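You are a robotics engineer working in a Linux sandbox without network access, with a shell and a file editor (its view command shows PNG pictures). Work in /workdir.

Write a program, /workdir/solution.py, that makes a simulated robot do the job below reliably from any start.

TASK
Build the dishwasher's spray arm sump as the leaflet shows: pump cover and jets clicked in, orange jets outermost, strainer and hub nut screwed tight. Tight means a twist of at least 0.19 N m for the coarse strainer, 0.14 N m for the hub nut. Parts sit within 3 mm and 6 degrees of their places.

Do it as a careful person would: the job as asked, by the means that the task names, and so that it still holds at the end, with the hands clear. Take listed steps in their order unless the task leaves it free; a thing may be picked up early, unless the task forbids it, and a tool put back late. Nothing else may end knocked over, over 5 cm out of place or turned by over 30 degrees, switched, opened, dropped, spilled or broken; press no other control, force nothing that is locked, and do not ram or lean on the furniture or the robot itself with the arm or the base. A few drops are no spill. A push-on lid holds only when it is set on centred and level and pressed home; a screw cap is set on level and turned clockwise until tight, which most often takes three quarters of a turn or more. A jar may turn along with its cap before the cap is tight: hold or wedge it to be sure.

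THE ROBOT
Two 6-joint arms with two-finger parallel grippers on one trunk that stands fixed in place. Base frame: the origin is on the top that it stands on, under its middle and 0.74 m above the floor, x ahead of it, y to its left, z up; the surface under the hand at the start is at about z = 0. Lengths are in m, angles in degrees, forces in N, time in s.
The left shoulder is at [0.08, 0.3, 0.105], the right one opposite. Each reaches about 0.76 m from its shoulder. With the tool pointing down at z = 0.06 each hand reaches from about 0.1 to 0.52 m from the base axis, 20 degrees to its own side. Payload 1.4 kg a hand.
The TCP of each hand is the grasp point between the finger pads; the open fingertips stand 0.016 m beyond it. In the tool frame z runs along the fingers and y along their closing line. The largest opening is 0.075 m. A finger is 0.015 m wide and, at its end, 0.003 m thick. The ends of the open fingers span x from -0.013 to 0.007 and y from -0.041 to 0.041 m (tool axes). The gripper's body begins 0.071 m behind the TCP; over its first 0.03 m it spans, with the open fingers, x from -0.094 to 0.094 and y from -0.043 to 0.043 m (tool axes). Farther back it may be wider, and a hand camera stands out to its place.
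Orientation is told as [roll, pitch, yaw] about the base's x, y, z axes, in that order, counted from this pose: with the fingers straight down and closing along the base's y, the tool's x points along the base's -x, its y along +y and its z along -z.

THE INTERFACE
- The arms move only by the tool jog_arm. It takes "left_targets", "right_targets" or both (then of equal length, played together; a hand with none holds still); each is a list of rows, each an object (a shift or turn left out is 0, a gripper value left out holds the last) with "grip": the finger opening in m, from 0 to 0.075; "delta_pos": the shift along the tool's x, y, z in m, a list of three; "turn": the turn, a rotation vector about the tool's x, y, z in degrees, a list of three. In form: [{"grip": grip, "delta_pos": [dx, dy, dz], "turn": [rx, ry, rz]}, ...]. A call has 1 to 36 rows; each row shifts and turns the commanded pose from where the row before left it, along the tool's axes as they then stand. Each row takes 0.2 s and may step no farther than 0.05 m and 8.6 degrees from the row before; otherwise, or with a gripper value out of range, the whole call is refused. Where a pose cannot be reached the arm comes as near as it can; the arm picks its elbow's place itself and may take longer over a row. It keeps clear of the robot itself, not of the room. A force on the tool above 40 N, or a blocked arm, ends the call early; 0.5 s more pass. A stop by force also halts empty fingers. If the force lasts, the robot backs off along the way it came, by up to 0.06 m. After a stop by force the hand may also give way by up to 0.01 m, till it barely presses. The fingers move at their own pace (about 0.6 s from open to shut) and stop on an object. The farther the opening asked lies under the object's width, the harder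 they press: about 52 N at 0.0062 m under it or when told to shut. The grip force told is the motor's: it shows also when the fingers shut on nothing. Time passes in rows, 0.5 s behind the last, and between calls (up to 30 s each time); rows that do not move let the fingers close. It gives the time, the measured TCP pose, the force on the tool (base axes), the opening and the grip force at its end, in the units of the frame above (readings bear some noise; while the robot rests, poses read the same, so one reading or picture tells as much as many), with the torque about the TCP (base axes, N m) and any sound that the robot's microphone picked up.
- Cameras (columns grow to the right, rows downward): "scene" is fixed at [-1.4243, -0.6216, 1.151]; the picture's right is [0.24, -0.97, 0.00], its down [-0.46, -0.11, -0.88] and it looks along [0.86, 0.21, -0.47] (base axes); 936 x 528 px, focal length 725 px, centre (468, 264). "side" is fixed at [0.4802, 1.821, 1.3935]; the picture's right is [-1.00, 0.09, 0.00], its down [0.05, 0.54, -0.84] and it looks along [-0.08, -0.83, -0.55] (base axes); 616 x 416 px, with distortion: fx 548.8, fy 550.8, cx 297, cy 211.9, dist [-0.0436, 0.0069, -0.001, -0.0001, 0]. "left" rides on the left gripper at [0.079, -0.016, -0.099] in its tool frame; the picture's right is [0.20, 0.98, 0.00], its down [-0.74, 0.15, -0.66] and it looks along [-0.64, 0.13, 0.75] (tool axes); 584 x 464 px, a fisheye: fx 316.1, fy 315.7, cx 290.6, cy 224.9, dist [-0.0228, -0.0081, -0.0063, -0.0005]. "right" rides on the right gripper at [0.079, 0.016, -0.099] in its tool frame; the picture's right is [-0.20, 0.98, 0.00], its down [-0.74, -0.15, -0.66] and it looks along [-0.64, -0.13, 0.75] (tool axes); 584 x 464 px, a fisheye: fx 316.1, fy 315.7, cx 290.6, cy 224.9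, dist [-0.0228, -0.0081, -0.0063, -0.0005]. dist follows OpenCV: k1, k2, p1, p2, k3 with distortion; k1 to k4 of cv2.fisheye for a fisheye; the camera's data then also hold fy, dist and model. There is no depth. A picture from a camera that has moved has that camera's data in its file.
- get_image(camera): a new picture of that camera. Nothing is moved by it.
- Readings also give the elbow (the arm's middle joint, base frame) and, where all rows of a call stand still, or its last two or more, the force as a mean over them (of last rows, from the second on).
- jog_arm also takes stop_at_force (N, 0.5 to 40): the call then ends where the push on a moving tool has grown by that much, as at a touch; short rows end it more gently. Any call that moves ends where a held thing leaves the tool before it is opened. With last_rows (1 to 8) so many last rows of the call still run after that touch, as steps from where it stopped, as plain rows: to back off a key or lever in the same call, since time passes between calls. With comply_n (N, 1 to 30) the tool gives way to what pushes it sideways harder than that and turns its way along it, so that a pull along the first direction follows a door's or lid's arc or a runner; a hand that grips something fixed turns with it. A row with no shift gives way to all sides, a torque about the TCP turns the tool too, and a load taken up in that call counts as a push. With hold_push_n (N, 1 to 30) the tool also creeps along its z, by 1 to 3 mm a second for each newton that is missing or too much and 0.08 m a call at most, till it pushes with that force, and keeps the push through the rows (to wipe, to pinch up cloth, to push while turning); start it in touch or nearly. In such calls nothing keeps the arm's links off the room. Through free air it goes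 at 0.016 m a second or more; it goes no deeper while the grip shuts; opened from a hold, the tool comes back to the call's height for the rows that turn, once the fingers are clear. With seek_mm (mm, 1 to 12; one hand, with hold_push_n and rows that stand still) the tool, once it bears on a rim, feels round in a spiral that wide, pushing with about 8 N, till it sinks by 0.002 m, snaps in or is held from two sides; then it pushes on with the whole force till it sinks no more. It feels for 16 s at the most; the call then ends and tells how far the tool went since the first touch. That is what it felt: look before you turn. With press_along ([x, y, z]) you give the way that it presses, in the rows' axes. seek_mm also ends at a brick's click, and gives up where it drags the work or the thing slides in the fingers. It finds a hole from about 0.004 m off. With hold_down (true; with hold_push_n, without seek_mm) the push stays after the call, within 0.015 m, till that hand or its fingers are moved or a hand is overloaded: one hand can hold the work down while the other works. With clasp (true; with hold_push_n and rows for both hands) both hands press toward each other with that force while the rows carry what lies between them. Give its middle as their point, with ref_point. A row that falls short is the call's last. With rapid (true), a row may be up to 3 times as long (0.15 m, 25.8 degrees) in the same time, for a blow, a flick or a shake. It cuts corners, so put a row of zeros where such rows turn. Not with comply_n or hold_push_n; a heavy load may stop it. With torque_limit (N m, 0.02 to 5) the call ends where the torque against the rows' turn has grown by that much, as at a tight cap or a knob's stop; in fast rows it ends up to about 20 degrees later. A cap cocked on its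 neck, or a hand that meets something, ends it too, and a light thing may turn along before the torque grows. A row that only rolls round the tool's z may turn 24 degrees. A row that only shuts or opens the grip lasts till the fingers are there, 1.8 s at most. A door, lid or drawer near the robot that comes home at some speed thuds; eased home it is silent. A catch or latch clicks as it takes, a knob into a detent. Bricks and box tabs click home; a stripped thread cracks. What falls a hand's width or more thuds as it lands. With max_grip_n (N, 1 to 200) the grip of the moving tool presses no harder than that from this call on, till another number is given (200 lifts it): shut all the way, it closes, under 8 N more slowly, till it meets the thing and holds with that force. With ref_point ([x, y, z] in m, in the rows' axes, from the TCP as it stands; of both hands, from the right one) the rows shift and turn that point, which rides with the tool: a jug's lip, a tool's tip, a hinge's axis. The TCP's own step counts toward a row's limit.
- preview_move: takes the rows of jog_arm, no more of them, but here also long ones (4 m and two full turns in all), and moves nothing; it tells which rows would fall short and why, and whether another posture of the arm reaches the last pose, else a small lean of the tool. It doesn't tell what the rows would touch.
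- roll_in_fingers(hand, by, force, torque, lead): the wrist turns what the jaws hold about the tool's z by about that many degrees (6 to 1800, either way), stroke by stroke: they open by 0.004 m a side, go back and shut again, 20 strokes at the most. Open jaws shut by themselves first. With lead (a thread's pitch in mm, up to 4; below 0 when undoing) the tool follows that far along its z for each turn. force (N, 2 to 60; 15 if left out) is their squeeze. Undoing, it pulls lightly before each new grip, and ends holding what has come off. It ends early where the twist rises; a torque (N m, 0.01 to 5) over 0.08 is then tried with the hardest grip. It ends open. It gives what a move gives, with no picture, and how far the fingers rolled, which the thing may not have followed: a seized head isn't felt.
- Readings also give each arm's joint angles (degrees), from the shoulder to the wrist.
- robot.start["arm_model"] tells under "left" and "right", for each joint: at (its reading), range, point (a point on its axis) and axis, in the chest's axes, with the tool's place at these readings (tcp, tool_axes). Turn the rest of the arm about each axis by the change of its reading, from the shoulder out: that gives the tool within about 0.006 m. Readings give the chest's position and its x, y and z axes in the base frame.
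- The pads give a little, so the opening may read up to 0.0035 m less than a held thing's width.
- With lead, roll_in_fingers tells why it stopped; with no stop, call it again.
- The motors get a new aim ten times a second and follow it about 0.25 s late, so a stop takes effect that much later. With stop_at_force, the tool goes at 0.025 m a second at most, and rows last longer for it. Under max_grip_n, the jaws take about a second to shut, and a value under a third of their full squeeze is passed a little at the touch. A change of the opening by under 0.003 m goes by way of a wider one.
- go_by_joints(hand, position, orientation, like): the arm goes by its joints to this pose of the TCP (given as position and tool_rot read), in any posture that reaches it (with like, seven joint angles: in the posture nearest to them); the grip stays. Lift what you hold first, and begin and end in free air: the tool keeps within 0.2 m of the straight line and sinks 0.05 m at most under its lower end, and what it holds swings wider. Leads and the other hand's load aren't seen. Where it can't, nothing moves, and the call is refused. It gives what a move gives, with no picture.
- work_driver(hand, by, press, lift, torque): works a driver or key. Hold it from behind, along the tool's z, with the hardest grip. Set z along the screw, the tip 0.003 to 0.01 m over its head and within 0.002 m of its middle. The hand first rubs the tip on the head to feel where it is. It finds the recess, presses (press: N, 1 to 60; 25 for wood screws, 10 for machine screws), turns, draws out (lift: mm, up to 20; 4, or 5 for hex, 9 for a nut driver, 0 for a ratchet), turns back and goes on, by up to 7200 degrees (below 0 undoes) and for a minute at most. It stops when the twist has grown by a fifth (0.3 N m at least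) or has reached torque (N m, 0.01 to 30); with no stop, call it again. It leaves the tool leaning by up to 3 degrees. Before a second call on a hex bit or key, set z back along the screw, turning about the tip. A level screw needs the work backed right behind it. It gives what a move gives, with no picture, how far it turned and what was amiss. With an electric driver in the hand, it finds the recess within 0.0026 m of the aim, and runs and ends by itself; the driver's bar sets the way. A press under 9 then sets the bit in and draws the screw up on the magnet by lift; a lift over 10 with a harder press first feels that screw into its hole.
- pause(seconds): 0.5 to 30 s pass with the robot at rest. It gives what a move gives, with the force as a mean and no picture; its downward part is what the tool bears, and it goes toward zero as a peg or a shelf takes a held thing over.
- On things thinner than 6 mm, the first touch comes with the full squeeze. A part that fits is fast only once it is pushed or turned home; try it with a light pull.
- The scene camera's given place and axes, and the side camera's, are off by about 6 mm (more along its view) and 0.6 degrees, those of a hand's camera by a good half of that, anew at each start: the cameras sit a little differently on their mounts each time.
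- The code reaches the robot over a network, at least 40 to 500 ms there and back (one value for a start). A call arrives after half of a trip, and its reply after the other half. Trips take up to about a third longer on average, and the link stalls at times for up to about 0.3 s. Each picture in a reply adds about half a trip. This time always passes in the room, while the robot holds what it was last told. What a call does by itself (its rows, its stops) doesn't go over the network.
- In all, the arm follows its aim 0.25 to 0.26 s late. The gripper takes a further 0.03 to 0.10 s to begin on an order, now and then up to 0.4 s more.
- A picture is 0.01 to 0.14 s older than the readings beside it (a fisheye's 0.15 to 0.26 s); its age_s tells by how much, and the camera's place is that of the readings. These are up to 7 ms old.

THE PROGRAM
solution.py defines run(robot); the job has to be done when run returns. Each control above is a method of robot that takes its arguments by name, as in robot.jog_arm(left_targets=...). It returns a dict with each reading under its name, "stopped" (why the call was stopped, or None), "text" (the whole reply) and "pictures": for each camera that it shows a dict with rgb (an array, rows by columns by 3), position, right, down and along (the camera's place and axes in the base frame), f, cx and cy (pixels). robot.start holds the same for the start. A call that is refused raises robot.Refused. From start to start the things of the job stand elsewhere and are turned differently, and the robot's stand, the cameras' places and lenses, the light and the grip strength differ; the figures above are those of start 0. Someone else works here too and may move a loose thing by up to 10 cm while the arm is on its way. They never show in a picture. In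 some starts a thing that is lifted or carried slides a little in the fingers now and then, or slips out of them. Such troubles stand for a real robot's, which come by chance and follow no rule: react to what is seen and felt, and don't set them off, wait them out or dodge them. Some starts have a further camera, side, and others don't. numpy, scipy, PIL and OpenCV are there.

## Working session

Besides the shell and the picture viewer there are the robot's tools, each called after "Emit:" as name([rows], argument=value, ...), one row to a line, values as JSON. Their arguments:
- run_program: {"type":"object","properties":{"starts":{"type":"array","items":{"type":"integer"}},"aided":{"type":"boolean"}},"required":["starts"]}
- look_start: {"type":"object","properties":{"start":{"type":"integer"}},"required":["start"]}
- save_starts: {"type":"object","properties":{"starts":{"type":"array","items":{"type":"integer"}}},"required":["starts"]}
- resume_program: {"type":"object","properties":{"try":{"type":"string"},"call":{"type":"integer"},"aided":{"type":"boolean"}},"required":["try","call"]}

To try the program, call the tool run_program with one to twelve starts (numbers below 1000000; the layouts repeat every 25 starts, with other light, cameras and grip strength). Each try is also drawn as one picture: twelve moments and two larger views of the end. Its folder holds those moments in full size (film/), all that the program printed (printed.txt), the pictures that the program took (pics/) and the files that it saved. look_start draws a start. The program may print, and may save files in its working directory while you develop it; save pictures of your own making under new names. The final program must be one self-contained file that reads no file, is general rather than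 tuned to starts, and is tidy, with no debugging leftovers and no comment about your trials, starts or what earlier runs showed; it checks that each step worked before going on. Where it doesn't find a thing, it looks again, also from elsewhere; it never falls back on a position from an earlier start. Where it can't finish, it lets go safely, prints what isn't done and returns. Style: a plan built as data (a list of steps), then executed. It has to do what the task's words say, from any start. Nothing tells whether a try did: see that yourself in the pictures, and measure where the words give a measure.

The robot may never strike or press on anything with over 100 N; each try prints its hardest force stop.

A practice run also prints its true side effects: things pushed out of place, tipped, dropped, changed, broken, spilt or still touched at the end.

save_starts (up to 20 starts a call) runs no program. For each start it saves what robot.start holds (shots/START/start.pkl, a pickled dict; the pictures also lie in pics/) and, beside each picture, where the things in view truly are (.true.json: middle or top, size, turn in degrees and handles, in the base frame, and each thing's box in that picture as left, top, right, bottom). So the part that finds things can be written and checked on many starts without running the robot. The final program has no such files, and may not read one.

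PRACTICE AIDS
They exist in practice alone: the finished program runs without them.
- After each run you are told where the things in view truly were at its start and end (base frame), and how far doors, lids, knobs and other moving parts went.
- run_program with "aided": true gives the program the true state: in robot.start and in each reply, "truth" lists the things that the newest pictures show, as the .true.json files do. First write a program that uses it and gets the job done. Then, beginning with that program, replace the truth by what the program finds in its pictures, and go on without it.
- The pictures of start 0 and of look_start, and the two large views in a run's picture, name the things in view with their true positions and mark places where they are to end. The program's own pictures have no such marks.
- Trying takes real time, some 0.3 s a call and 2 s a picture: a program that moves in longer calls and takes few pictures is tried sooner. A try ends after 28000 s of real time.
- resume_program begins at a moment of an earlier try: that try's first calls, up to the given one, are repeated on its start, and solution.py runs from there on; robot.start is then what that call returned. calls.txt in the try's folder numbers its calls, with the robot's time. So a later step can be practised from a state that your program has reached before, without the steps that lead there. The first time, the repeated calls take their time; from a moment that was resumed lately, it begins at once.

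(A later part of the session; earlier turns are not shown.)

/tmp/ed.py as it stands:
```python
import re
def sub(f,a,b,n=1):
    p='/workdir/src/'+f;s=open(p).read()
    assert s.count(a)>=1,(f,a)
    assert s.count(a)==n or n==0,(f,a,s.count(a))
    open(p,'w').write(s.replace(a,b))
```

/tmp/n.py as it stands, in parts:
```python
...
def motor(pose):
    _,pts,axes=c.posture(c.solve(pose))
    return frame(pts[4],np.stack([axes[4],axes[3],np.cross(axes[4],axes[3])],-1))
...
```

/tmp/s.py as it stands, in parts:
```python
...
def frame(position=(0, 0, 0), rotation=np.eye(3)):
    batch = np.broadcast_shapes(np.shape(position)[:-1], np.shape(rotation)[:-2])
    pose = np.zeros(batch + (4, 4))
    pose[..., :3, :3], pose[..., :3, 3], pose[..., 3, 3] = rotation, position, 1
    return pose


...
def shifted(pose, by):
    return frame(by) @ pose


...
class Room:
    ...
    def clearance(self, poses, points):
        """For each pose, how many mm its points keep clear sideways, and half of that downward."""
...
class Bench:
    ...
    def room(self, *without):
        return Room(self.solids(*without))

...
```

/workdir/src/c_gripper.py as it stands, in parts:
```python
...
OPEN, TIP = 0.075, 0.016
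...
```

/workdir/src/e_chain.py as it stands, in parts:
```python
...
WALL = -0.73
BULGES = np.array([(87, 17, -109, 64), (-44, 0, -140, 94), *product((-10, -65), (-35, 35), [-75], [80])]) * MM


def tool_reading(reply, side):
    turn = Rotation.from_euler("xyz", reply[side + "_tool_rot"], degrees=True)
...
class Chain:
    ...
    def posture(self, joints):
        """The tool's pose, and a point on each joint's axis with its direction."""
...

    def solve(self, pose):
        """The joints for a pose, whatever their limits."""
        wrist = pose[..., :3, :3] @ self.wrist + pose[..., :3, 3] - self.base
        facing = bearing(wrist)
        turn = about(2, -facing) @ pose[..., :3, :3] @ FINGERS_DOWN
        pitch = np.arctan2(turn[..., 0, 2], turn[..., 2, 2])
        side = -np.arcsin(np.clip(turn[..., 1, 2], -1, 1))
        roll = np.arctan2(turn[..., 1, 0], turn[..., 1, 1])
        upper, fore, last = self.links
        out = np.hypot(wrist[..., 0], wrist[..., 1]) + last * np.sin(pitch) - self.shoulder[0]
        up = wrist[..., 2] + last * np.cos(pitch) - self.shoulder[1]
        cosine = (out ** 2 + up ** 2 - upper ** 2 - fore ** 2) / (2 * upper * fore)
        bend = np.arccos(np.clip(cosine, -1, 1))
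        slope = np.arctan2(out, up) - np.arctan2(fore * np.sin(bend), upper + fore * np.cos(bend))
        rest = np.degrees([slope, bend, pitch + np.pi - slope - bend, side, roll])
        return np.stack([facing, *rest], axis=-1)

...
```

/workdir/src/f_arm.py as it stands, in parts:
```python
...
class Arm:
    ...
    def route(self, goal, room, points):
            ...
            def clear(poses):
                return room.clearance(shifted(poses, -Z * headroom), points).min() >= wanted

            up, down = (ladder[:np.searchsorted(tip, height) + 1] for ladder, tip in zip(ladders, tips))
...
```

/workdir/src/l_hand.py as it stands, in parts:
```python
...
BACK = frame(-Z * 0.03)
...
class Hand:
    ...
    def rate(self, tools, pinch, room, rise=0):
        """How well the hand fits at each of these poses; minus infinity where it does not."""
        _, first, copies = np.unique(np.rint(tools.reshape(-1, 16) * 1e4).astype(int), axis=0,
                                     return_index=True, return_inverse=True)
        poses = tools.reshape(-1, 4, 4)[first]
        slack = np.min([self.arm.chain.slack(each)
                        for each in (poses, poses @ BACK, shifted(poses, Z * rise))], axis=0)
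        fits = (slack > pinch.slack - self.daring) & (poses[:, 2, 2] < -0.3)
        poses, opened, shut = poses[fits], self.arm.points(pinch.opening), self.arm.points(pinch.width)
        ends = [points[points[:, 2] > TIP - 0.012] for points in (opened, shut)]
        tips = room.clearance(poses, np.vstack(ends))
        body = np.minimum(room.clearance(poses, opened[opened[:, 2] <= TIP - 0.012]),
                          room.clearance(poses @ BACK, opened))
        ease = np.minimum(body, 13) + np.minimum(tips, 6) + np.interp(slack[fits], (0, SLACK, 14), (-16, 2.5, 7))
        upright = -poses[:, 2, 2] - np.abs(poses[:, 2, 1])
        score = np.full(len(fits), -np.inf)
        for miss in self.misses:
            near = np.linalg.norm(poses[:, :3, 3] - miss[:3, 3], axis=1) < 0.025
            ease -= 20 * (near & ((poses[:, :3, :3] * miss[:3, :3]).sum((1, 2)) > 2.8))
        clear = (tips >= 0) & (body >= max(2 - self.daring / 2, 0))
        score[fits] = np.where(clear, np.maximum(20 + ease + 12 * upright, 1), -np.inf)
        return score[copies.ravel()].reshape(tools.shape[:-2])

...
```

```bash
cd /workdir; cat src/m_choosing.py; cat /tmp/d.py; cat dev/mc.py; cat dev/state.py
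```

```text
from l_hand import *  # DEV


# ---------------------------------------------------------------- choosing grasps

def both_ends(here, there):
    return np.minimum(here, there) + (here + there) / 4


class Planner:
    """Chooses how to hold a part, so that it can be taken from where it lies to where it goes."""

    def __init__(self, hand):
        self.hand, self.bench = hand, hand.bench

    def no_way(self, why):
        """The trouble to raise. At the next try, the arm may come nearer to its limits."""
        self.hand.daring = min(self.hand.daring + 2, SLACK + 1)
        return Trouble(why)

    def seats(self, step):
        turns = about(2, np.array(step.yaws))
        seats = [self.bench.one(kind).pose @ frame(np.array(at) * MM, turns) for kind, at in step.seat.items()]
        return frame(np.mean(seats, axis=0)[:, :3, 3], seats[0][:, :3, :3])

    def rate_seats(self, step, tools, pinch, room):
        """For each yaw of the seat and each of these grasps, how well the part can be set in."""
        seats = self.seats(step)
        free = room.clearance(shifted(seats, Z * step.gates[0] * MM), np.vstack(step.kind.pieces)) >= 9
        score = np.full((len(seats), len(tools)), -np.inf)
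        score[free] = self.hand.rate(shifted(seats[free], Z * step.rest * MM)[:, None] @ tools, pinch, room, step.rise)
        return score

    def grasps(self, thing, room):
        """For each of its pinches, the grasps by which a part can be picked up, with their ratings."""
        if thing is self.bench.held:
            yield self.bench.pinch, inverse(self.bench.hold)[None], np.array([60])
            return
        for wide in thing.kind.pinches:
            for pinch in (wide, wide.narrow()):
                here = self.hand.rate(thing.pose @ pinch.tools, pinch, room, 0.015)
                if (here > 0).any():
                    yield pinch, pinch.tools[here > 0], np.maximum(here[here > 0] - pinch.cost, 1)
                if (here > 0).mean() > 0.05:
                    break

    def best_grasp(self, thing, step):
        """The pinch and the hand's pose on the part that suit both ends of its way, or None."""
        room, options = self.bench.room(thing), []
        for pinch, tools, here in self.grasps(thing, room):
            there = self.rate_seats(step, tools, pinch, room).max(0)
            score = both_ends(here, there)
            options.append((score.max(), pinch, tools[score.argmax()]))
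            say('  option', pinch.width * 1000, len(tools), (there > 0).sum(), here[score.argmax()], there[score.argmax()])  # DEV
        score, *grasp = max(options, key=lambda option: option[0], default=(0,))
        return grasp if score > 0 else None

    def free_spots(self, room):
        """A few level places within easy reach that lie far from all things and from each other."""
        heights = room.height(GRID)
        away = GRID - self.hand.arm.chain.base
        level = (cv2.dilate(heights, None) == cv2.erode(heights, None)) & (heights < (BOARD + 1) * MM)
        space = cv2.distanceTransform(level.astype(np.uint8), cv2.DIST_L2, 5) * CELL
        space *= (np.abs(np.linalg.norm(away, axis=-1) - 0.32) < 0.12) & (np.abs(bearing(away) - 10) < 60)
        for _ in range(4):
            cell = np.unravel_index(space.argmax(), space.shape)
            if space[cell] > 0.035:
                yield GRID[cell] + Z * heights[cell]
            space[np.linalg.norm(GRID - GRID[cell], axis=-1) < 0.09] = 0

    def best_lay(self, thing, step):
        """How to set a part down anew, as the pose to set it down in and the grasp for that, or None."""
        kind, room, options = thing.kind, self.bench.room(thing), []
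        grasps, toward = list(self.grasps(thing, room)), about(2, np.array(ALL_ROUND))
        onward = [(pinch, pinch.tools[pinch.yaw % 180 == 0]) for pinch in kind.pinches if pinch.all_round]
        onward = [(pinch, tools[self.rate_seats(step, tools, pinch, room).max(0) > 0]) for pinch, tools in onward]
        for spot, tilt in product(self.free_spots(room), {sign * lay for lay in kind.lays for sign in (-1, 1)}):
            stands = kind.stands and abs(tilt) < 60
            flat = min(kind.tilts, key=lambda rest: abs(rest - max(abs(tilt), 90)))
            settled = 0 if stands else np.sign(tilt) * flat
            lying = kind.resting(spot, toward @ about(1, settled))
            helps = np.full(len(lying), stands)
            for pinch, tools in () if stands else onward:
                helps |= (self.hand.rate(lying[:, None] @ tools, pinch, room, 0.015) > 35).any(1)
            worth = 100 * helps + 60 * stands - 0.4 * abs(tilt - settled) - 0.1 * abs(settled)
            for pinch, tools, here in grasps:
                square = about(2, 90 - bearing(tools[:, :3, 0 if pinch.endwise else 1]))
                poses = kind.resting(spot, (toward @ about(1, tilt))[:, None] @ square)
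                clear = room.clearance(shifted(poses[:, 0], Z * 0.008), np.vstack(kind.pieces)) >= 9
                score = both_ends(here, self.hand.rate(poses @ tools, pinch, room, 0.015))
                score = np.where(clear[:, None], score + worth[:, None], -np.inf)
                turn, grasp = np.unravel_index(score.argmax(), score.shape)
                options.append((score.max(), poses[turn, grasp], (pinch, tools[grasp])))
        score, *lay = max(options, key=lambda option: option[0], default=(0,))
        say('  lay', score, *((carry(lay[0], kind.middle) * 1000, 'axis', lay[0][:3, 2] * 100) if score > 0 else ()))  # DEV
        return lay if score > 0 else None

    def handiness(self, kind, pose, room):
        """The rating of the best grasp on a part in this pose; zero if there is none."""
        return max(0, *(self.hand.rate(pose @ pinch.tools, pinch, room, 0.015).max() - pinch.cost
                        for pinch in kind.pinches))

    def behind(self, outline, way):
        """Poses in which the fingertips stand behind these points, ready to shove them this way,
        and how broad a face they turn to them."""
        points = self.hand.arm.points(SHOVE.opening)
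        points = points[points[:, 2] > 0] @ SHOVE_TURNS.transpose(0, 2, 1)
        axes = np.array([way, np.cross(Z, way), Z])
        (along, across, up), body = np.moveaxis(points @ axes.T, -1, 0), outline @ axes.T
        along = np.where(up - up.min(1, keepdims=True) < np.ptp(body[:, 2]) - STAND_OFF / 4, along, -1)
        face = np.where(along > along.max(1, keepdims=True) - 0.002, across, np.nan)
        left, right = np.nanmax(face, axis=1), np.nanmin(face, axis=1)
        aims = (body[:, 0].min() - STAND_OFF, body[:, 1].mean(), body[:, 2].min() + STAND_OFF / 2)
        offsets = aims - np.column_stack([along.max(1), (left + right) / 2, up.min(1)])
        return frame(offsets @ axes, SHOVE_TURNS), left - right

    def best_shove(self, thing):
        """Where the fingertips start from, and by which shift they shove a round part to a place at
        which it is much easier to take hold of. None if there is no such place."""
        hand, kind, options = self.hand, thing.kind, []
        room, beside, body = self.bench.room(), self.bench.room(thing), np.vstack(kind.pieces)
        wanted = self.handiness(kind, thing.pose, beside) + 15
        for way in heading(np.array(ALL_ROUND)) if len(kind.patch[1]) == 1 else ():
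            starts, breadth = self.behind(carry(thing.pose, body), way)
            score = hand.rate(starts, SHOVE, room, 0.03)
            for length in range(10, 121, 10):
                end, shift = shifted(thing.pose, way * length * MM), way * (length * MM + STAND_OFF)
                starts, breadth, score = starts[score > 0], breadth[score > 0], score[score > 0]
                blocked = beside.clearance(shifted(end, Z * 0.003)[None], body)[0] < 0
                if blocked or not len(starts) or end[0, 3] < 0.1:
                    break
                score = np.minimum(score, hand.rate(shifted(starts, shift), SHOVE, beside, 0.03))
                gain = self.handiness(kind, end, beside) - wanted if length % 30 == 0 else 0
                if gain > 0 and score.max() > 0:
                    worth = gain + score + np.minimum(breadth / MM, 15) - length / 20
                    options.append((worth.max(), starts[worth.argmax()], shift))
        say('  shoves', len(options), wanted, *[(o[0], *(o[2] * 1000), *o[1][:3, 2] * 100) for o in sorted(options, key=lambda o: -o[0])[:3]])  # DEV
        return max(options, key=lambda option: option[0])[1:] if options else None

    def best_stroke(self, thing, pivot, degrees):
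        """The grasp from which a seated part can be turned by the most of so many degrees."""
        room, options = self.bench.room(thing), []
        for pinch in thing.kind.pinches[:2]:
            score = self.hand.rate(thing.pose @ pinch.tools, pinch, room)
            tools, score = pinch.tools[score > 0], score[score > 0]
            if len(tools):
                reach = self.hand.stroke(thing.pose @ tools, pinch, room, pivot, degrees)
                best = (reach + score).argmax()
                options.append((reach[best] + score[best], reach[best], pinch, tools[best]))
        _, reach, *grasp = max(options, key=lambda option: option[0], default=(0, 0))
        if not reach:
            raise self.no_way(f"the hand has no room to turn the {thing.kind.name}")
        return reach * np.sign(degrees), grasp

    def best_push(self, thing, degrees):
        """Where the fingertips touch the spray arm's side, to swing it by the most of so many degrees."""
        hand, pivot, sense = self.hand, thing.middle, np.sign(degrees)
        points = carry(POKE.tools, hand.arm.points(POKE.opening))
        beside = np.where(points[..., 2] < thing.kind.height, sense * points[..., 1], -1).max(1)
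        tools = shifted(POKE.tools, -Y * sense * (beside[:, None] + ARM_SIDE * MM))
        tools = np.vstack([tools, turn_about(np.zeros(3), Z * 180) @ tools])
        starts = turn_about(pivot, -Z * sense * RUN_UP) @ thing.pose @ tools
        score = hand.rate(starts, POKE, self.bench.room(), 0.02)
        tools, score = tools[score > 0], score[score > 0]
        if len(tools):
            reach = hand.stroke(thing.pose @ tools, POKE, self.bench.room(thing, *self.bench.jets()), pivot, degrees)
            best = np.argmax((reach + score) * (reach > 0))
            if reach[best]:
                return tools[best], reach[best] * sense
        raise self.no_way(f"the hand has no room to push the {thing.kind.name}")
import sys; sys.path.insert(0,'/workdir/dev')
from state import *
import devlog,glob
devlog.F=sys.stdout
for run,n,kind,st in (('026_start215',72,IMPELLER,1),('026_start218',389,NUT,8)):
    job,v=load(run,n); b=job.bench; t=b.one(kind); print(run,n,t.middle*1000,t.pose[:3,2])
    for d in (0,2):
        job.hand.daring=d
        lay=job.planner.best_lay(t,PLAN[st])
        if lay:
            pose,(pinch,tool)=lay; c=job.arm.chain; j=c.solve(t.pose@tool); p,pts,_=c.posture(j)
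            print(' pinch',pinch.centre*1000,pinch.opening,'j',j.round(),'self',c.off_itself(p,pts)*1000,'rate',job.hand.rate((t.pose@tool)[None],pinch,b.room(t),.015))
            if kind is IMPELLER: job.hand.misses+=[t.pose@tool]*2
        t0=time.time(); s=job.planner.best_shove(t); print('shove',time.time()-t0, s and (carry(s[0],Z*TIP)*1000,job.arm.chain.solve(s[0]).round(),job.arm.chain.slack(s[0])))
"""planning on random layouts: mc.py first count"""
from fake import Fake
import sys,time,os,n_job,m_choosing,devlog
from n_job import *
os.chdir('/tmp');m_choosing.say=lambda *a:None
np.set_printoptions(precision=0,suppress=True,linewidth=200)
J=frame((.431,-.1597,0))
def on_board(p): q=(p-J[:3,3])*1000;return BOARD_LOW[0]<q[0]<BOARD_HIGH[0] and BOARD_LOW[1]<q[1]<BOARD_HIGH[1]
def settle(kind,xy,turn,base):
    """lowest rest over a few extra tilts"""
    best=None;pts=np.vstack(kind.pieces)-kind.middle
    lim=50 if kind is IMPELLER else 14 if kind is SPRAY_ARM else 24
    for to in range(0,360,15):
        for tl in ([0] if to else [])+[]: pass
        for tl in range(0 if to==0 else 2,lim,2):
            R=spin(heading(to)*tl)@turn;P=pts@R.T+[*xy,0];z=(base.height(P)-P[:,2]).max()+tl*1e-5
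            if best is None or z<best[0]: best=z,R
    z,R=best;return frame(np.array([*xy,z])-R@kind.middle,R)
def free(b,kind,pose,thing=None):
    solids=[t.solid for t in b.things if t is not thing and t.kind is not JIG]
    P=carry(pose,np.vstack(kind.pieces));r=Room(solids)
    lv=r.levels[3][r.cells(P)]
    return lv.max()==0 and b.room(thing).height(P).max()<0.019
def layout(job,rng):
    b=job.bench
    for t in b.things[1:]: t.pose=J
    add=lambda k,x,y,z,yaw=0:b.things.append(Thing(k,frame(np.array([x,y,z])*MM,about(2,yaw))))
    add(SCREEN,373,195,26);add(CUP,253,-610,0);add(BOTTLE,338,-615,0);add(FILTER,481,-360,18);add(VALVE,323,-500,20.5);add(WASHER,263,-498,26)
    for x in (265,323):
        for y,k in ((-355,BLUE_JET),(-403,ORANGE_JET),(-451,BLUE_JET)): add(k,x,y,22)
    base=Room([b.one(JIG).solid])
    for k in (SPRAY_ARM,STRAINER,COVER,IMPELLER,NUT):
        for _ in range(300):
            if k is SPRAY_ARM: xy=rng.uniform((.16,-.26),(.30,-.04));R=about(2,rng.normal(90,22))
            else:
                xy=rng.uniform((.15,-.56),(.31,-.07)) if rng.random()<.55 else rng.uniform((.355,-.615),(.505,-.33))
                tl=0 if rng.random()<.7 else rng.choice([t for t in k.tilts if t>60])
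                R=about(2,rng.uniform(0,360))@about(1,tl)@about(2,rng.uniform(0,360))
            if not free(b,k,k.resting(np.array([*xy,.02]),R)): continue
            pose=settle(k,xy,R,base)
            if free(b,k,pose): b.things.append(Thing(k,pose));break
    t=rng.choice([t for t in b.things if t.kind in (FILTER,SCREEN,CUP,BOTTLE,SPRAY_ARM)])
    for _ in range(50):
        pose=shifted(t.pose,heading(rng.uniform(0,360))*rng.uniform(.04,.1))
        if t.kind.pinches and t.kind is not SPRAY_ARM and on_board(pose[:3,3]) and free(b,t.kind,pose,t): t.pose=pose;break
def route(job,start,goal,pinch,thing,hold=None):
    a=job.arm;a.pose=start;pts=a.points(pinch.opening if hold is None else pinch.width)
    if hold is not None: pts=np.vstack([pts,carry(hold,np.vstack(thing.kind.pieces))])
    return a.route(goal,job.bench.room(*([thing] if hold is not None else [])),pts) is not None
for n in range(int(sys.argv[1]),int(sys.argv[1])+int(sys.argv[2])) if __name__=='__main__' else ():
    job=Job(Fake(0));b=job.bench;a=job.arm;P=job.planner;layout(job,np.random.default_rng(n));home=a.chain.pose(np.array(VANTAGES[0],float));out=[]
    for step in PLAN[:9]:
        ts=[t for t in b.loose() if t.kind is step.kind]
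        if not ts: b.things.append(Thing(step.kind,P.seats(step)[0],True));continue
        t=ts[0];job.hand.daring=0;desc='%s %s axis %s'%(t.kind.name,t.middle*1000,t.pose[:3,2]*100);laid=0
        for k in range(12):
            g=None if t.kind.stands and laid<3 and angle_between(t.pose[:3,2],Z)>60 else P.best_grasp(t,step)
            lay=(None,g) if g else P.best_lay(t,step)
            if not lay:
                sh=P.best_shove(t)
                if sh:
                    out.append('shove d%d %s '%(job.hand.daring,sh[1]*1000)+desc)
                    if not route(job,home,a.ladder(sh[0])[:5][-1],SHOVE,t): out.append('noroute-shove')
                    t.pose=shifted(t.pose,sh[1]-unit(sh[1])*.008);laid+=1;continue
                if job.hand.daring==6: out.append('NONE '+desc+' laid %d'%laid);break
                P.no_way('');continue
            pose,(pinch,tool)=lay
            lad=a.ladder(t.pose@tool@BACK)
            if not route(job,home,lad[min(6,len(lad)-1)],pinch,t): out.append('noroute-to '+desc)
            if g:
                sc=P.rate_seats(step,tool[None],pinch,b.room(t))[:,0];lad=a.ladder(shifted(P.seats(step)[sc.argmax()],Z*step.gates[1]*MM)@tool)
                goal=lad[min(len(lad)-1,round((step.gates[0]-step.gates[1])/10))]
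            else: goal=shifted(pose,Z*.03)@tool
            if not route(job,shifted(t.pose@tool,Z*.015),goal,pinch,t,inverse(tool)): out.append('noroute-with '+desc+str(bool(g)))
            if g:
                if job.hand.daring or laid>3: out.append('hard d%d laid %d '%(job.hand.daring,laid)+desc)
                break
            laid+=1;tilt=angle_between(pose[:3,2],Z);st=0 if tilt<60 and t.kind.stands else min(t.kind.tilts,key=lambda r:abs(r-max(90,tilt)))
            t.pose=t.kind.resting(carry(pose,t.kind.middle)*[1,1,0]+Z*carry(pose,t.kind.corners)[:,2].min(),spin(unit(swing(Z,pose[:3,2]+1e-6*X))*(st-tilt))@pose[:3,:3])
        else: out.append('LOOP '+desc)
        t.pose=P.seats(step)[0];t.placed=True
    print(n,' | '.join(out),flush=True)
"""rebuilds a Job from a logged view"""
from vw import *
from fake import Fake
import n_job,m_choosing,devlog,time,os
from n_job import *
os.chdir('/tmp')
def load(run,n):
    v=lv(R(run),n);job=Job(Fake(0));b=job.bench
    T=[Thing(KINDS[k],p,pl) if k in KINDS else b.robot for k,p,pl in v.d['things']]
    b.robot.pose=v.d['things'][0][1];b.things=T;b.located=True
    a=job.arm;a.drift.state,a.drift.covariance,a.drift.play=v.d['drift'];a.joints=v.d['joints'];a.drift.joints=a.joints;a.mount=v.d['mount'];a.reckon();a.opening=v.d['opening']
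    if v.d['held'] is not None: b.held=T[v.d['held']];b.hold=b.first_hold=v.d['hold']
    return job,v
```

```bash
cd /workdir; cat src/n_job.py
```

```text
from m_choosing import *  # DEV


# ---------------------------------------------------------------- the job

STOWED = (35, -25, 100, 88, 0, 0)
VANTAGES = ([(facing, -5, 78, 90, 25, -85) for facing in (0, 12, -14)]
            + [(facing, 10, 62, 90, -25, 85) for facing in (35, 20)])
LOOKOUTS = ([(facing, -5, 78, 90, 25, -85) for facing in (8, 30, 52, -14, -36, -58, -80, -102)],
            [(facing, -5, 78, 90, -25, 85) for facing in (-91, -69)]
            + [(facing, 10, 62, 90, -25, 85) for facing in (-47, -25, -3, 19, 41, 63)])


class Job:
    """The right arm carries out the steps; each action is a method that raises Trouble if it fails."""

    ATTEMPTS = 10

    def __init__(self, robot):
        self.robot = robot
        self.arm, self.idle_arm = Arm(robot, "right"), Arm(robot, "left")
        body = Shape().tube(60, 0, 400).solid((-150, -850, 0), (750, WALL / MM, 400))
        for arm in (self.arm, self.idle_arm):
            body.tube(66 if arm is self.arm else 100, 0, 145, arm.chain.base[:2] / MM)
        self.bench = Bench(self.arm, Kind("robot", body))
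        self.hand = Hand(self.arm, self.bench)
        self.planner = Planner(self.hand)
        self.prepared = self.oriented = self.surveyed = False
        self.parts, self.failures = {}, 0

    def carry_out(self, step):
        """Tries a step till it has worked, looking at everything anew after each failure."""
        self.hand.daring = 0
        for self.failures in range(self.ATTEMPTS):
            say('=====', step.action, step.kind.name, self.failures)  # DEV
            try:
                if not self.prepared:
                    self.prepare()
                if not self.oriented:
                    self.orient()
                if not self.surveyed and not self.bench.held:
                    self.survey(step)
                getattr(self, step.action)(step)
                return True
            except Exception as trouble:
                print(f"{step}: {trouble}")
                say('TROUBLE', str(trouble), '' if isinstance(trouble, Trouble) else __import__('traceback').format_exc())  # DEV
                self.oriented = self.surveyed = False
        return False

    # -- looking round

    def prepare(self):
        """Puts the left arm out of the way, and finds how the right hand's camera sits."""
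        self.idle_arm.follow(self.idle_arm.overhead(STOWED))
        mounted = self.arm.find_mount(self.robot.start["pictures"]["right"])
        for joints in LOOKOUTS[0]:
            if not mounted:
                self.arm.follow(self.arm.overhead(joints))
                mounted = self.arm.find_mount(self.robot.get_image(camera="right")["pictures"]["right"])
        say('mount', mounted)  # DEV
        self.prepared = True

    def look_from(self, joints):
        self.hand.go(self.arm.overhead(joints))
        return self.bench.look()

    def orient(self):
        """Frees the hand from the work, takes it up and finds the sump."""
        arm, bench = self.arm, self.bench
        if bench.held and bench.held.placed:
            self.hand.let_go()
        if not bench.held and arm.opening < 0.004:
            arm.grip(0.008)
        if arm.cramped:
            self.hand.move(shifted(arm.pose, heading(arm.joints[0]) * 0.03 + Z * 0.015))
        lookouts = VANTAGES if bench.located else VANTAGES + LOOKOUTS[0] + LOOKOUTS[1]
        if not any(bench.locate_sump(self.look_from(joints)) for joints in lookouts):
            raise Trouble("the sump is nowhere to be seen")
        for thing in bench.things:
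            if thing.placed and thing.kind is SPRAY_ARM:
                bench.find_turn(thing, bench.look())
        self.oriented = True

    def survey(self, step=None):
        """Finds all loose things, first where they were; the step's part may also have sunk onto its
        thread. If a part stays missing, it looks from elsewhere, and in the tub."""
        bench, views = self.bench, []
        doubted = bench.loose()
        bench.things = [thing for thing in bench.things if thing not in doubted]
        for lookouts in LOOKOUTS:
            views += [self.look_from(joints) for joints in lookouts]
            for thing in doubted:
                sunk = thing is self.parts.get(step) and step.torque
                if bench.confirm(thing, views) or sunk and bench.confirm(self.to_seat(thing, step, step.rest), views):
                    bench.things.append(thing)
            doubted = []
            bench.find_beside_sump(views)
            if not any(kind.pinches for kind in bench.missing()):
                break
        else:
            bench.find_in_sump(views)
        self.surveyed = True

    # -- bringing a part to its seat

    def fetch(self, step):
        """Picks up a part for this step. It is set down anew first if no grasp suits its seat, if it
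        lies and had better be stood up, or if it keeps failing as it is held. It is shoved into the
        open if it lies where no grasp fits, or where the grasps keep failing."""
        bench, hand, planner = self.bench, self.hand, self.planner
        for laid in range(7):
            things = [bench.held] if bench.held else [thing for thing in bench.loose() if thing.kind is step.kind]
            if not things:
                raise Trouble(f"no {step.kind.name} is to be seen")
            if self.failures > 2 and not laid and self.dislodge(things[0]):
                continue
            lying = laid < 3 and angle_between(things[0].pose[:3, 2], Z) > 60
            afresh = step.kind.stands and (lying or bench.held and self.failures > 1)
            for thing in () if afresh else things:
                grasp = planner.best_grasp(thing, step)
                if grasp:
                    if not bench.held:
                        hand.pick(thing, *grasp)
                    self.parts[step] = thing
                    return thing
            if not self.lay_anew(things[0], step) and not self.dislodge(things[0]):
                raise planner.no_way(f"the {step.kind.name} cannot be taken hold of where it lies")
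        raise Trouble(f"the {step.kind.name} cannot be turned the right way up")

    def lay_anew(self, thing, step):
        """Sets a part down in a better way. Tells if there was one."""
        pose, grasp = self.planner.best_lay(thing, step) or (None, None)
        if grasp:
            if not self.bench.held:
                self.hand.pick(thing, *grasp)
            self.hand.lay(pose)
            self.find_again(thing)
        return bool(grasp)

    def dislodge(self, thing):
        """Shoves a loose part to a better place. Tells if there was one."""
        shove = not self.bench.held and self.planner.best_shove(thing)
        if shove:
            self.hand.shove(thing, *shove)
            self.find_again(thing)
        return bool(shove)

    def find_again(self, thing):
        """Sees how a part that was set down or shoved has come to rest."""
        arm, bench = self.arm, self.bench
        bench.things.remove(thing)
        views = []
        for rung in (4, 7):
            self.hand.go(arm.ladder(arm.pose)[1:rung + 1], grip=OPEN)
            views.append(bench.look())
        if not bench.find_near(thing.kind, thing.middle, views):
            self.survey()

    def set_in(self, step):
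        """Brings the held part over its seat, lowers it from gate to gate and feels it in.
        Each time it catches on a rim, the next try aims a little to another side."""
        arm, bench, hand = self.arm, self.bench, self.hand
        thing, room, hold = bench.held, bench.room(), bench.hold
        score = self.planner.rate_seats(step, inverse(hold)[None], bench.pinch, room)[:, 0]
        if step.torque:
            seats = shifted(self.planner.seats(step), Z * step.rest * MM)
            score += hand.stroke(seats @ inverse(hold), bench.pinch, room, seats[0, :3, 3], STROKE) / 20
        if score.max() < 0:
            raise Trouble(f"the {thing.kind.name} cannot be set in as it is held")
        within = (step.play * MM / 2, 0.002, 1, 0.4 if step.kind is SCREEN else 6)
        loose = [bench.one(kind) for kind in step.seat if kind is not TUB]

        def seat():
            return self.planner.seats(step)[score.argmax()]

        def tool_at(height, aside=0):
            return shifted(seat(), Z * height * MM + aside) @ inverse(bench.hold)

        def height_now():
            return (arm.pose @ bench.hold - seat())[2, 3] / MM

        def measure():
            view = bench.look(*loose)
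            seen = [bench.sight(base, view, 0.001, 3) for base in loose]
            say('  seat off', (thing.pose - seat())[:3, 3] / MM, spin_of(thing.pose @ inverse(seat())))  # DEV
            return view, all(seen)

        def lower(height, aside=0):
            if gap(bench.hold, hold)[1] > 5:
                if self.planner.rate_seats(step, inverse(bench.hold)[None], bench.pinch, room)[score.argmax()] < 0:
                    raise Trouble(f"the {thing.kind.name} has turned in the fingers")
            if height_now() > height + 14:
                hand.move(arm.ladder(tool_at(height))[:2][-1], 0.005)
            hand.settle(tool_at(height, aside), bench.hold[:3, 3], within)

        def press(force):
            arm.lean_on(seat()[:3, 3], -Z * force)
            arm.ease(0.8)
            hand.check_grip()

        def sink(aside, snaps):
            """Goes down by steps, and presses lightly where the part stays behind. Tells if it gets down."""
            lower(step.entry + 3, aside)
            for height in (*np.arange(step.entry - 6, step.rest, -9), step.rest - 2.5):
                caught = max(height + 3.5, step.depth)
                if arm.snaps == snaps and height_now() > height + 1:
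                    arm.nudge(tool_at(height, aside), bench.hold[:3, 3], within, free=False)
                    say('  probe got', height, height_now(), aside * 1000)  # DEV
                if arm.snaps == snaps and height_now() > caught:
                    press(step.touch)
                    say('  pressed', height_now())  # DEV
                    if arm.snaps == snaps and height_now() > caught:
                        return False
            return True

        def feel_in(aside):
            """Tells if the part has snapped in or, if it is not to snap, is seen to have gone in."""
            snaps = arm.snaps
            if not sink(aside, snaps) and step.push:
                hand.seek(step.push)
                say('  sought', height_now())  # DEV
            say('  down', height_now())  # DEV
            for share in (0.4, 1, 1.3, 1.5) if step.push else ():
                if arm.snaps == snaps and -9 < height_now() < step.depth + 1:
                    press(step.push * share)
            arm.ease(0.8)
            hand.check_grip()
            if step.push:
                return arm.snaps > snaps
            measure()
            return step.admits((thing.pose - seat())[:3, 3] / MM)

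        say('seat', score.max(), 'joints', arm.chain.solve(tool_at(0)))  # DEV
        ladder = arm.ladder(tool_at(step.gates[1]))
        hand.travel(ladder[min(len(ladder) - 1, round((step.gates[0] - step.gates[1]) / 10))])
        view, seen = measure()
        bench.check_unmoved(view)
        if not seen and step.push:
            raise Trouble("the place for the part is not where it was")
        for gate in step.gates[1:]:
            for _ in range(3):
                lower(gate)
                measure()
                if np.abs(arm.miss(tool_at(gate), bench.hold[:3, 3], within)).max() < 2:
                    break
        for attempt in range(3 if step.push else 6):
            thing.placed = feel_in(heading(137.5 * attempt + 60 * self.failures) * np.sqrt(attempt) * MM)
            if thing.placed:
                return
            hand.move(shifted(arm.pose, Z * (step.gates[-1] + 3 - height_now()) * MM), 0.003, free=False)
            measure()
            lower(step.gates[-1])
            measure()
        raise Trouble(f"the {thing.kind.name} does not go in")

    def to_seat(self, thing, step, height=0):
        """Takes a part to sit in its place or so many mm over it, turned as it is. Returns it."""
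        seats = self.planner.seats(step)
        turn = seats[0, :3, :3] if step.kind is SCREEN else about(2, bearing(thing.pose[:3, 0]))
        self.bench.put(thing, frame(seats[0, :3, 3] + Z * height * MM, turn))
        return thing

    def seen_seated(self, thing, step, depth):
        """Tells if a part is seen to sit in its place, from here or from farther off. None if unseen."""
        arm, bench, seated = self.arm, self.bench, None
        for attempt in range(4):
            if attempt:
                self.hand.go(arm.ladder(arm.pose)[:5] if attempt == 1 else arm.overhead(VANTAGES[attempt - 2]))
            self.to_seat(thing, step)
            seat = thing.pose
            if bench.sight(thing, bench.look(thing), 0.0015, 2, 0.002):
                off = (thing.pose - seat)[:3, 3] / MM
                say('  SEATED', off)  # DEV
                seated = np.hypot(*off[:2]) < 4 and off[2] < depth
                if seated:
                    return True
                if bench.match.support > 0.6 and bench.match.count > 100 and attempt:
                    return False
        return seated

    def seen_on_thread(self, thing, step, near):
        """Sees how a part stands on its thread, from here if the hand is near, and else from above.
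        Once let go, it stands no higher than the thread's start."""
        bench, pivot = self.bench, self.planner.seats(step)[0, :3, 3]
        thing.pose = shifted(thing.pose, Z * min(pivot[2] + step.rest * MM - thing.pose[2, 3], 0))
        for joints in [None] * near + VANTAGES:
            thing.stand(pivot, bearing(thing.pose[:3, 0]))
            view = self.look_from(joints) if joints else bench.look(thing)
            if joints and thing.kind.period:
                bench.find_turn(thing, view)
            if bench.sight(thing, view, 0.001, 8, 0.002):
                thing.stand(pivot, bearing(thing.pose[:3, 0]))
                return True
        return False

    # -- the actions

    def bring(self, step):
        """Fetches a part and sets it in, unless it has got there in an earlier try. Returns it."""
        seat = self.planner.seats(step)[0]
        for thing in self.bench.loose() if self.failures and not step.push else ():
            if thing.kind is step.kind and step.admits((thing.pose - seat)[:3, 3] / MM):
                thing.placed, self.parts[step] = angle_between(thing.pose[:3, 2], Z) < 6, thing
        if step not in self.parts or not self.parts[step].placed:
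            self.fetch(step)
            self.set_in(step)
        return self.parts[step]

    def insert(self, step):
        """Sets a part in, lets go of it and sees that it has gone down into its place."""
        thing = self.bring(step)
        if self.bench.held:
            self.hand.let_go()
        if not self.seen_seated(thing, step, step.depth + 0.5):
            thing.placed = False
            raise Trouble(f"the {thing.kind.name} does not sit in its place")

    def click(self, step):
        """Presses a part in till it is heard to snap, and lets go without its popping out."""
        thing = self.bring(step)
        snaps = self.arm.snaps
        try:
            if self.bench.held:
                self.hand.let_go()
        finally:
            thing.placed = self.arm.snaps >= snaps
            self.to_seat(thing, step)
        if not thing.placed:
            raise Trouble(f"the {thing.kind.name} has popped out again")

    def screw(self, step):
        """Sets a part on its thread and turns it, stroke by stroke, till it is tight."""
        arm, bench, hand = self.arm, self.bench, self.hand
        thing, grasp, turned = self.bring(step), None, 0
        while turned > -3600:
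            pivot = self.planner.seats(step)[0, :3, 3]
            if not bench.held:
                thing.placed = self.seen_on_thread(thing, step, near=bool(turned))
                if not thing.placed:
                    raise Trouble(f"the {thing.kind.name} is not seen on its thread")
                degrees, grasp = self.planner.best_stroke(thing, pivot, STROKE)
                hand.grasp(thing, *grasp, 0)
            elif not grasp:
                degrees = -hand.stroke(arm.pose[None], bench.pinch, bench.room(), pivot, STROKE)[0]
            if hand.twist(pivot, degrees, step.torque):
                hand.let_go()
                if self.seen_seated(thing, step, 4) is False:
                    raise Trouble(f"the {thing.kind.name} is tight, but does not sit in its place")
                return
            turned += min(degrees, -30)
            if grasp and not thing.kind.period:
                hand.wind_back(pivot, degrees, *grasp)
            else:
                hand.let_go()
            say('  AFTER', turned, thing.middle * 1000)  # DEV
        raise Trouble(f"the {thing.kind.name} does not come tight")

    def align(self, step):
        """Pushes the spray arm round till it lies in line, within so many degrees of play.
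        What one push has fallen short by is added to the next."""
        bench = self.bench
        thing, degrees, extra = bench.one(step.kind), 0, 0
        for attempt in range(8):
            self.to_seat(thing, step)
            if not any(bench.find_turn(thing, self.look_from(joints)) for joints in VANTAGES):
                raise Trouble(f"the {thing.kind.name} is not to be seen")
            off = wrap(bearing(self.planner.seats(step)[0, :3, 0]) - bearing(thing.pose[:3, 0]), 180)
            say('  align', off)  # DEV
            if abs(off) < step.play + attempt / 3:
                return
            extra = extra + off if off * degrees > 0 and abs(extra + off) < 4 else 0
            tool, degrees = self.planner.best_push(thing, off + extra)
            self.hand.push(thing, tool, degrees)
            bench.put(thing, turn_about(thing.middle, Z * degrees) @ thing.pose)
        raise Trouble(f"the {thing.kind.name} does not stay in line")

    def withdraw(self):
        """Puts back whatever is still held, and takes the hand up and away."""
        bench, hand = self.bench, self.hand
        try:
            if bench.held and bench.held.placed:
                hand.let_go()
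            elif bench.held:
                hand.lay(hand.grasped, wary=False)
            hand.go(self.arm.overhead(LOOKOUTS[0][4]))
        except (Trouble, self.robot.Refused) as trouble:
            print(f"While withdrawing: {trouble}")


def run(robot):
    job = Job(robot)
    for index, step in enumerate(PLAN):
        if not job.carry_out(step):
            print("Not done:", "; ".join(map(str, PLAN[index:])))
            break
    else:
        print("The sump is built.")
    job.withdraw()
```

```bash
cd /workdir; grep -n "def frame" -A12 src/a_geometry.py; grep -n "def carry" -A6 src/a_geometry.py; grep -n "def room" -A14 src/k_bench.py; nproc
```

```text
48:def frame(position=(0, 0, 0), rotation=np.eye(3)):
49-    batch = np.broadcast_shapes(np.shape(position)[:-1], np.shape(rotation)[:-2])
50-    pose = np.zeros(batch + (4, 4))
51-    pose[..., :3, :3], pose[..., :3, 3], pose[..., 3, 3] = rotation, position, 1
52-    return pose
53-
54-
55-def inverse(pose):
56-    return frame(-pose[:3, :3].T @ pose[:3, 3], pose[:3, :3].T)
57-
58-
59-def carry(pose, points):
60-    if pose.ndim == 3:
59:def carry(pose, points):
60-    if pose.ndim == 3:
61-        return np.asarray(points, float) @ pose[:, :3, :3].transpose(0, 2, 1) + pose[:, None, :3, 3]
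62-    return np.asarray(points, float) @ pose[:3, :3].T + pose[:3, 3]
63-
64-
65-def shifted(pose, by):
34:    def room(self, *without):
35-        return Room(self.solids(*without))
36-
37-    def put(self, thing, pose):
38-        for jet in self.jets() if thing.kind is SPRAY_ARM else ():
39-            jet.pose = pose @ inverse(thing.pose) @ jet.pose
40-        thing.pose = pose
41-
42-    # -- the hand and what it holds
43-
44-    def look(self, *unsure):
45-        """Takes a picture, and from it learns how the held part sits and where the hand is."""
46-        arm, view = self.arm, self.arm.picture()
47-        if self.held:
48-            self.see_hold(view)
2
```

```bash
cd /workdir; cp -r src old/src_030; (time dev/py mc.py 0 6) 2>&1 | tail -12
```

```text
0 
1 
2 
3 
4 
5 

real	0m17.473s
user	0m17.177s
sys	0m0.377s
```

View /workdir/start0/pics/000_scene.png

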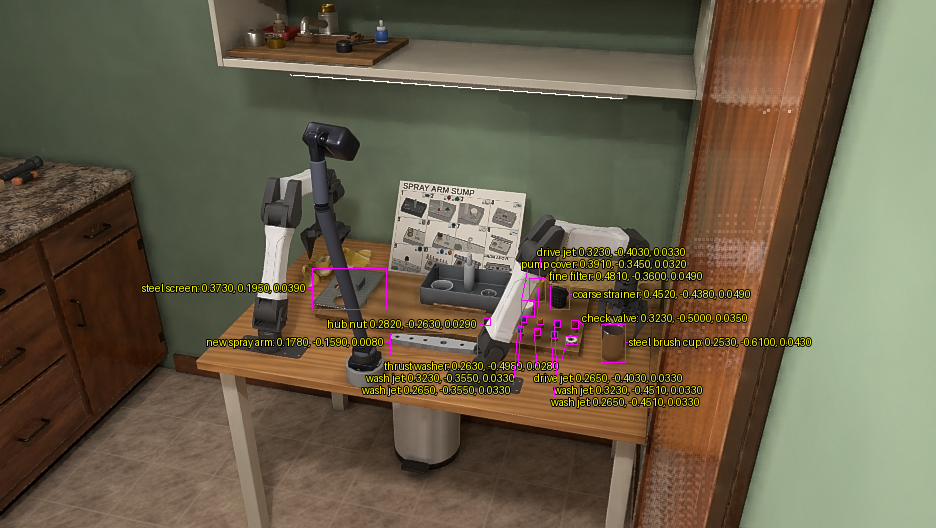

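```bash
cd /workdir; cat > /tmp/e1.py <<'EOF'
from ed import sub
sub('e_chain.py','''BULGES = np.array([(87, 17, -109, 64), (-44, 0, -140, 94), *product((-10, -65), (-35, 35), [-75], [80])]) * MM
''','''BULGES = np.array([(87, 17, -109, 64), (-44, 0, -140, 94), *product((-10, -65), (-35, 35), [-75], [80])]) * MM
MOTOR = np.array([*product(range(40, 101, 12), range(-30, 31, 12), [-30]),
                  *product((40, 70, 100), (-30, 0, 30), (0, 30))]) * MM
''')
sub('e_chain.py','''    def solve(self, pose):
        """The joints for a pose, whatever their limits."""
''','''    def motor(self, poses):
        """For these poses of the tool, those of the motor that stands out from the wrist."""
        _, points, axes = self.posture(self.solve(poses))
        out, across = axes[:, 4], axes[:, 3]
        return frame(points[:, 4], np.stack([out, across, np.cross(out, across)], axis=-1))

    def solve(self, pose):
        """The joints for a pose, whatever their limits."""
''')
sub('l_hand.py','''        body = np.minimum(room.clearance(poses, opened[opened[:, 2] <= TIP - 0.012]),
                          room.clearance(poses @ BACK, opened))
''','''        body = np.min([room.clearance(poses, opened[opened[:, 2] <= TIP - 0.012]),
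                       room.clearance(poses @ BACK, opened),
                       room.clearance(self.arm.chain.motor(poses), MOTOR)], axis=0)
''')
sub('f_arm.py','''                return room.clearance(shifted(poses, -Z * headroom), points).min() >= wanted
''','''                return all(room.clearance(shifted(each, -Z * headroom), body).min() >= wanted
                           for each, body in ((poses, points), (self.chain.motor(poses), MOTOR)))
''')
EOF
cd /tmp && python3 e1.py; cd /workdir; cat dev/py; for r in 021_start129 021_start133 021_start135 022_start179 022_start183 022_start185 022_start195; do echo $r; grep -n "grasp coarse\|grasp strainer\|grasp .*strainer" runs/$r/dev.txt | head -3; done; cat /tmp/pm.py | head -20
```

```text
#!/bin/bash
cd /workdir/dev; PYTHONPATH=$PYTHONPATH:/workdir/dev:/workdir/src exec python "$@"
021_start129
548:grasp coarse strainer width 55.40 tool z [57.2 -6.8 -81.7] joints [-47.2 39.3 64.6 47.9 21.9 -45.0]
631:grasp coarse strainer width 11.20 tool z [5.0 33.6 -94.0] joints [57.6 27.2 66.2 68.3 7.9 20.3]
704:grasp coarse strainer width 41.20 tool z [16.8 29.8 -94.0] joints [28.9 26.0 60.4 76.5 10.4 30.2]
021_start133
623:grasp coarse strainer width 11.20 tool z [30.7 -14.9 -94.0] joints [-36.5 13.3 85.2 61.8 3.6 10.5]
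705:grasp coarse strainer width 41.20 tool z [28.8 49.6 -81.9] joints [24.0 11.8 83.2 55.4 19.7 30.7]
739:grasp coarse strainer width 11.20 tool z [34.9 35.8 -86.6] joints [27.1 13.5 80.4 57.4 9.2 16.3]
021_start135
477:grasp coarse strainer width 55.40 tool z [53.1 -0.8 -84.8] joints [-46.2 43.3 56.2 56.8 22.2 -40.1]
525:grasp coarse strainer width 41.20 tool z [26.0 12.6 -95.7] joints [55.7 29.7 62.0 73.7 -8.3 -36.4]
663:grasp coarse strainer width 11.20 tool z [27.9 31.8 -90.6] joints [28.9 16.6 74.5 65.3 8.3 18.2]
022_start179
484:grasp coarse strainer width 55.40 tool z [58.1 -7.8 -81.0] joints [-47.4 38.9 65.5 46.5 22.0 -44.4]
541:grasp coarse strainer width 41.20 tool z [0.2 33.9 -94.1] joints [54.7 30.0 62.5 71.1 11.2 23.7]
615:grasp coarse strainer width 41.20 tool z [41.1 -4.4 -91.1] joints [62.4 33.4 56.2 80.9 -22.6 -66.3]
022_start183
565:grasp coarse strainer width 11.20 tool z [30.5 -15.6 -93.9] joints [-36.4 12.7 85.8 61.7 3.2 10.0]
637:grasp coarse strainer width 41.20 tool z [13.3 31.5 -94.0] joints [27.5 24.8 61.7 77.9 12.6 37.9]
669:grasp coarse strainer width 11.20 tool z [19.6 28.1 -94.0] joints [28.0 23.5 64.2 74.3 9.0 25.7]
022_start185
739:grasp coarse strainer width 55.40 tool z [60.5 -0.3 -79.6] joints [-48.6 41.0 62.9 49.3 26.9 -38.7]
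789:grasp coarse strainer width 41.20 tool z [25.8 12.3 -95.8] joints [53.8 29.2 62.8 73.2 -7.8 -35.6]
858:grasp coarse strainer width 11.20 tool z [24.9 43.4 -86.6] joints [25.5 14.7 78.2 61.6 16.5 30.9]
022_start195
432:grasp coarse strainer width 55.40 tool z [13.4 3.0 -99.1] joints [-46.7 55.7 29.3 91.0 6.8 -42.6]
474:grasp coarse strainer width 55.40 tool z [-13.4 -39.3 -91.0] joints [-36.4 45.3 47.4 79.5 -23.3 -58.0]
519:grasp coarse strainer width 55.40 tool z [-1.1 -15.2 -98.8] joints [-1.1 26.8 75.2 78.4 -8.7 62.1]
import sys,glob,cv2,numpy as np
d=sys.argv[1]; ns=[int(x) for x in sys.argv[2:]]
ims=[]
for n in ns:
    im=cv2.imread(f'/workdir/runs/{d}/pics/{n:03d}_right.png')
    im=(255*(im/255.)**.75).astype(np.uint8)
    cv2.putText(im,str(n),(8,24),0,.8,(0,255,255),2); ims.append(im)
while len(ims)%3: ims.append(np.zeros_like(ims[0]))
cv2.imwrite('/tmp/last.png',np.vstack([np.hstack(ims[i:i+3]) for i in range(0,len(ims),3)]))
```

```bash
cd /workdir; sed -n 425,445p runs/022_start195/dev.txt | cut -c1-200; cat src/devlog.py
```

```text
    c162 r t292 [416.2 -88.4 89.7] w74.9 g0 F [0.2 -0.2 -0.1] T[0.00 0.01 0.01] lag [0.2 -0.9 0.7 -0.8 -0.3 -0.5] {'max_grip_n': 200} 
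    c163 r t294 [408.3 -93.0 113.7] w74.9 g0 F [-0.2 -1.6 -3.4] T[0.09 -0.03 0.05] lag [0.5 -1.0 -1.4 1.1 -0.4 -0.5]  
  look 164 0.58 176 moved [-0.1 -0.1 -0.4] [-0.1 0.0 -0.1] resid [0.0 0.1 -0.1] 
  sight fine filter 0.79 150 by [-0.5 -0.1 0.3] [0.0 -0.0 0.0] at [419.2 -88.0 56.6] TRUE [420.0 -86.0 57.0] tilt 0 yaw -62.0 err [-0.4 -1.8 -0.7]
  SEATED [-0.5 -0.1 0.3]
===== screw coarse strainer 0
  lay 201.51 True [320.0 55.0 51.8] axis [20.8 0.0 97.8]
grasp coarse strainer width 55.40 tool z [13.4 3.0 -99.1] joints [-46.7 55.7 29.3 91.0 6.8 -42.6]
    c165 r t302 [415.5 -606.2 131.0] w62.0 g0 F [-6.8 6.3 -4.3] T[-0.08 -0.01 0.03] lag [0.0 2.1 -3.2 2.0 -0.0 -0.5]  
  look 166 0.99 22 moved [0.0 0.0 0.0] [0.0 0.0 0.0] resid [-0.5 -0.3 -0.1] 
  sight coarse strainer 0.83 106 by [0.5 0.3 -0.7] [1.3 -0.0 0.8] at [423.0 -598.8 25.5] TRUE [432.0 -596.0 27.0] tilt 83 yaw -2.0 err [-9.5 -3.1 -0.9]
    c167 r t305 [426.1 -616.3 58.8] w62.0 g0 F [3.3 -4.2 1.4] T[0.03 0.08 -0.01] lag [-0.4 1.3 -1.3 0.4 0.6 0.8]  the right forearm leant on something, up to 18 N | stopped in row 6 (right hand): the 
TROUBLE the arm was stopped: stopped in row 6 (right hand): the arm was blocked; the commanded pose is now the measured one 
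===== screw coarse strainer 1
    c168 r t310 [352.3 -194.3 239.5] w62.0 g0 F [1.4 -1.9 1.8] T[-0.09 0.03 0.02] lag [-0.0 0.6 -1.0 0.4 2.0 -0.7]  
  look 169 0.73 543 moved [1.3 -0.9 -0.1] [-0.0 0.1 -0.1] resid [0.4 0.0 0.1] 
   spot tub 0.39 [467.5 -210.0 0.0] 96
   spot tub 0.26 [465.0 -105.0 0.0] 96
   spot tub 0.19 [552.5 -90.0 0.0] 126
  sump True 0.69 347 [427.9 -162.3 0.2] -0.89
    c170 r t312 [339.4 -148.9 237.9] w62.0 g0 F [-4.3 -1.9 -3.6] T[-0.11 -0.12 0.03] lag [0.1 0.1 -1.1 1.2 0.8 0.0]  
import numpy as np,pickle,time,os,cv2
cv2.setNumThreads(1)
F=None;N=[0];V=[]
def f():
    global F
    if F is None: F=open('dev.txt','w',buffering=1)
    return F
def fmt(a):
    if isinstance(a,(np.ndarray,list,tuple)):
        try: return '['+' '.join('%.1f'%x for x in np.ravel(a))+']'
        except Exception: return str(a)
    if isinstance(a,(float,np.floating)): return '%.2f'%a
    return str(a)
def say(*a): f().write(' '.join(fmt(x) for x in a)+'\n')
def call(arm,opt):
    N[0]+=1;r=arm.reply
    extra=[l for l in r['text'].split('\n') if not l.startswith(("hardest","stops so far",'left','right_','right joints','chest','time','head','truth'))]
    say('    c%d'%N[0],arm.side[0],'t%.0f'%r['time'],arm.pose[:3,3]*1000,'w%.1f'%(arm.opening*1000),'g%.0f'%r[arm.side+'_grip_force'],'F',arm.force,'T[%.2f %.2f %.2f]'%tuple(arm.torque),'lag',arm.aim-arm.joints,{k:v for k,v in opt.items() if k!='press_along'} or '',' | '.join(extra)[:300])
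def view(v,bench,match=None,**k):
    N[0]+=1;os.makedirs('v',exist_ok=True);a=bench.arm
    for t in (a.truth if isinstance(getattr(a,'truth',None),list) else []): ALL[t['name'],tuple(np.round(t['centre'],2)) if 'jet' in t['name'] else 0]=t
    d=dict(pose=v.pose,free=np.packbits(v.free),png=cv2.imencode('.png',v.rgb)[1],lens=(v.lens.focal,v.lens.centre,v.lens.terms),tool=a.pose,opening=a.opening,mount=a.mount,joints=a.joints,truth=getattr(a,'truth',None),
      things=[(t.kind.name,t.pose,t.placed) for t in bench.things],held=bench.things.index(bench.held) if bench.held else None,hold=bench.hold,ways=a.drift.ways(),drift=(a.drift.state,a.drift.covariance,a.drift.play),**k)
    pickle.dump(d,open('v/%04d.pkl'%N[0],'wb'));return N[0]
ALL={}
def truth(arm,thing,old=False):
    T=getattr(arm,'truth',None)
    if old: T=list(ALL.values())
    if not thing or not isinstance(T,list): return ''
    key=thing.kind.name.split()[-1];c=[t for t in T if key in t['name']]
    if not c: return ''
    t=min(c,key=lambda t:np.linalg.norm(t['centre']-thing.middle))
    return 'TRUE %s tilt %s yaw %s err %s'%(fmt(np.array(t['centre'])*1000),t['tilt'],t['yaw'],fmt((thing.middle-t['centre'])*1000))
```

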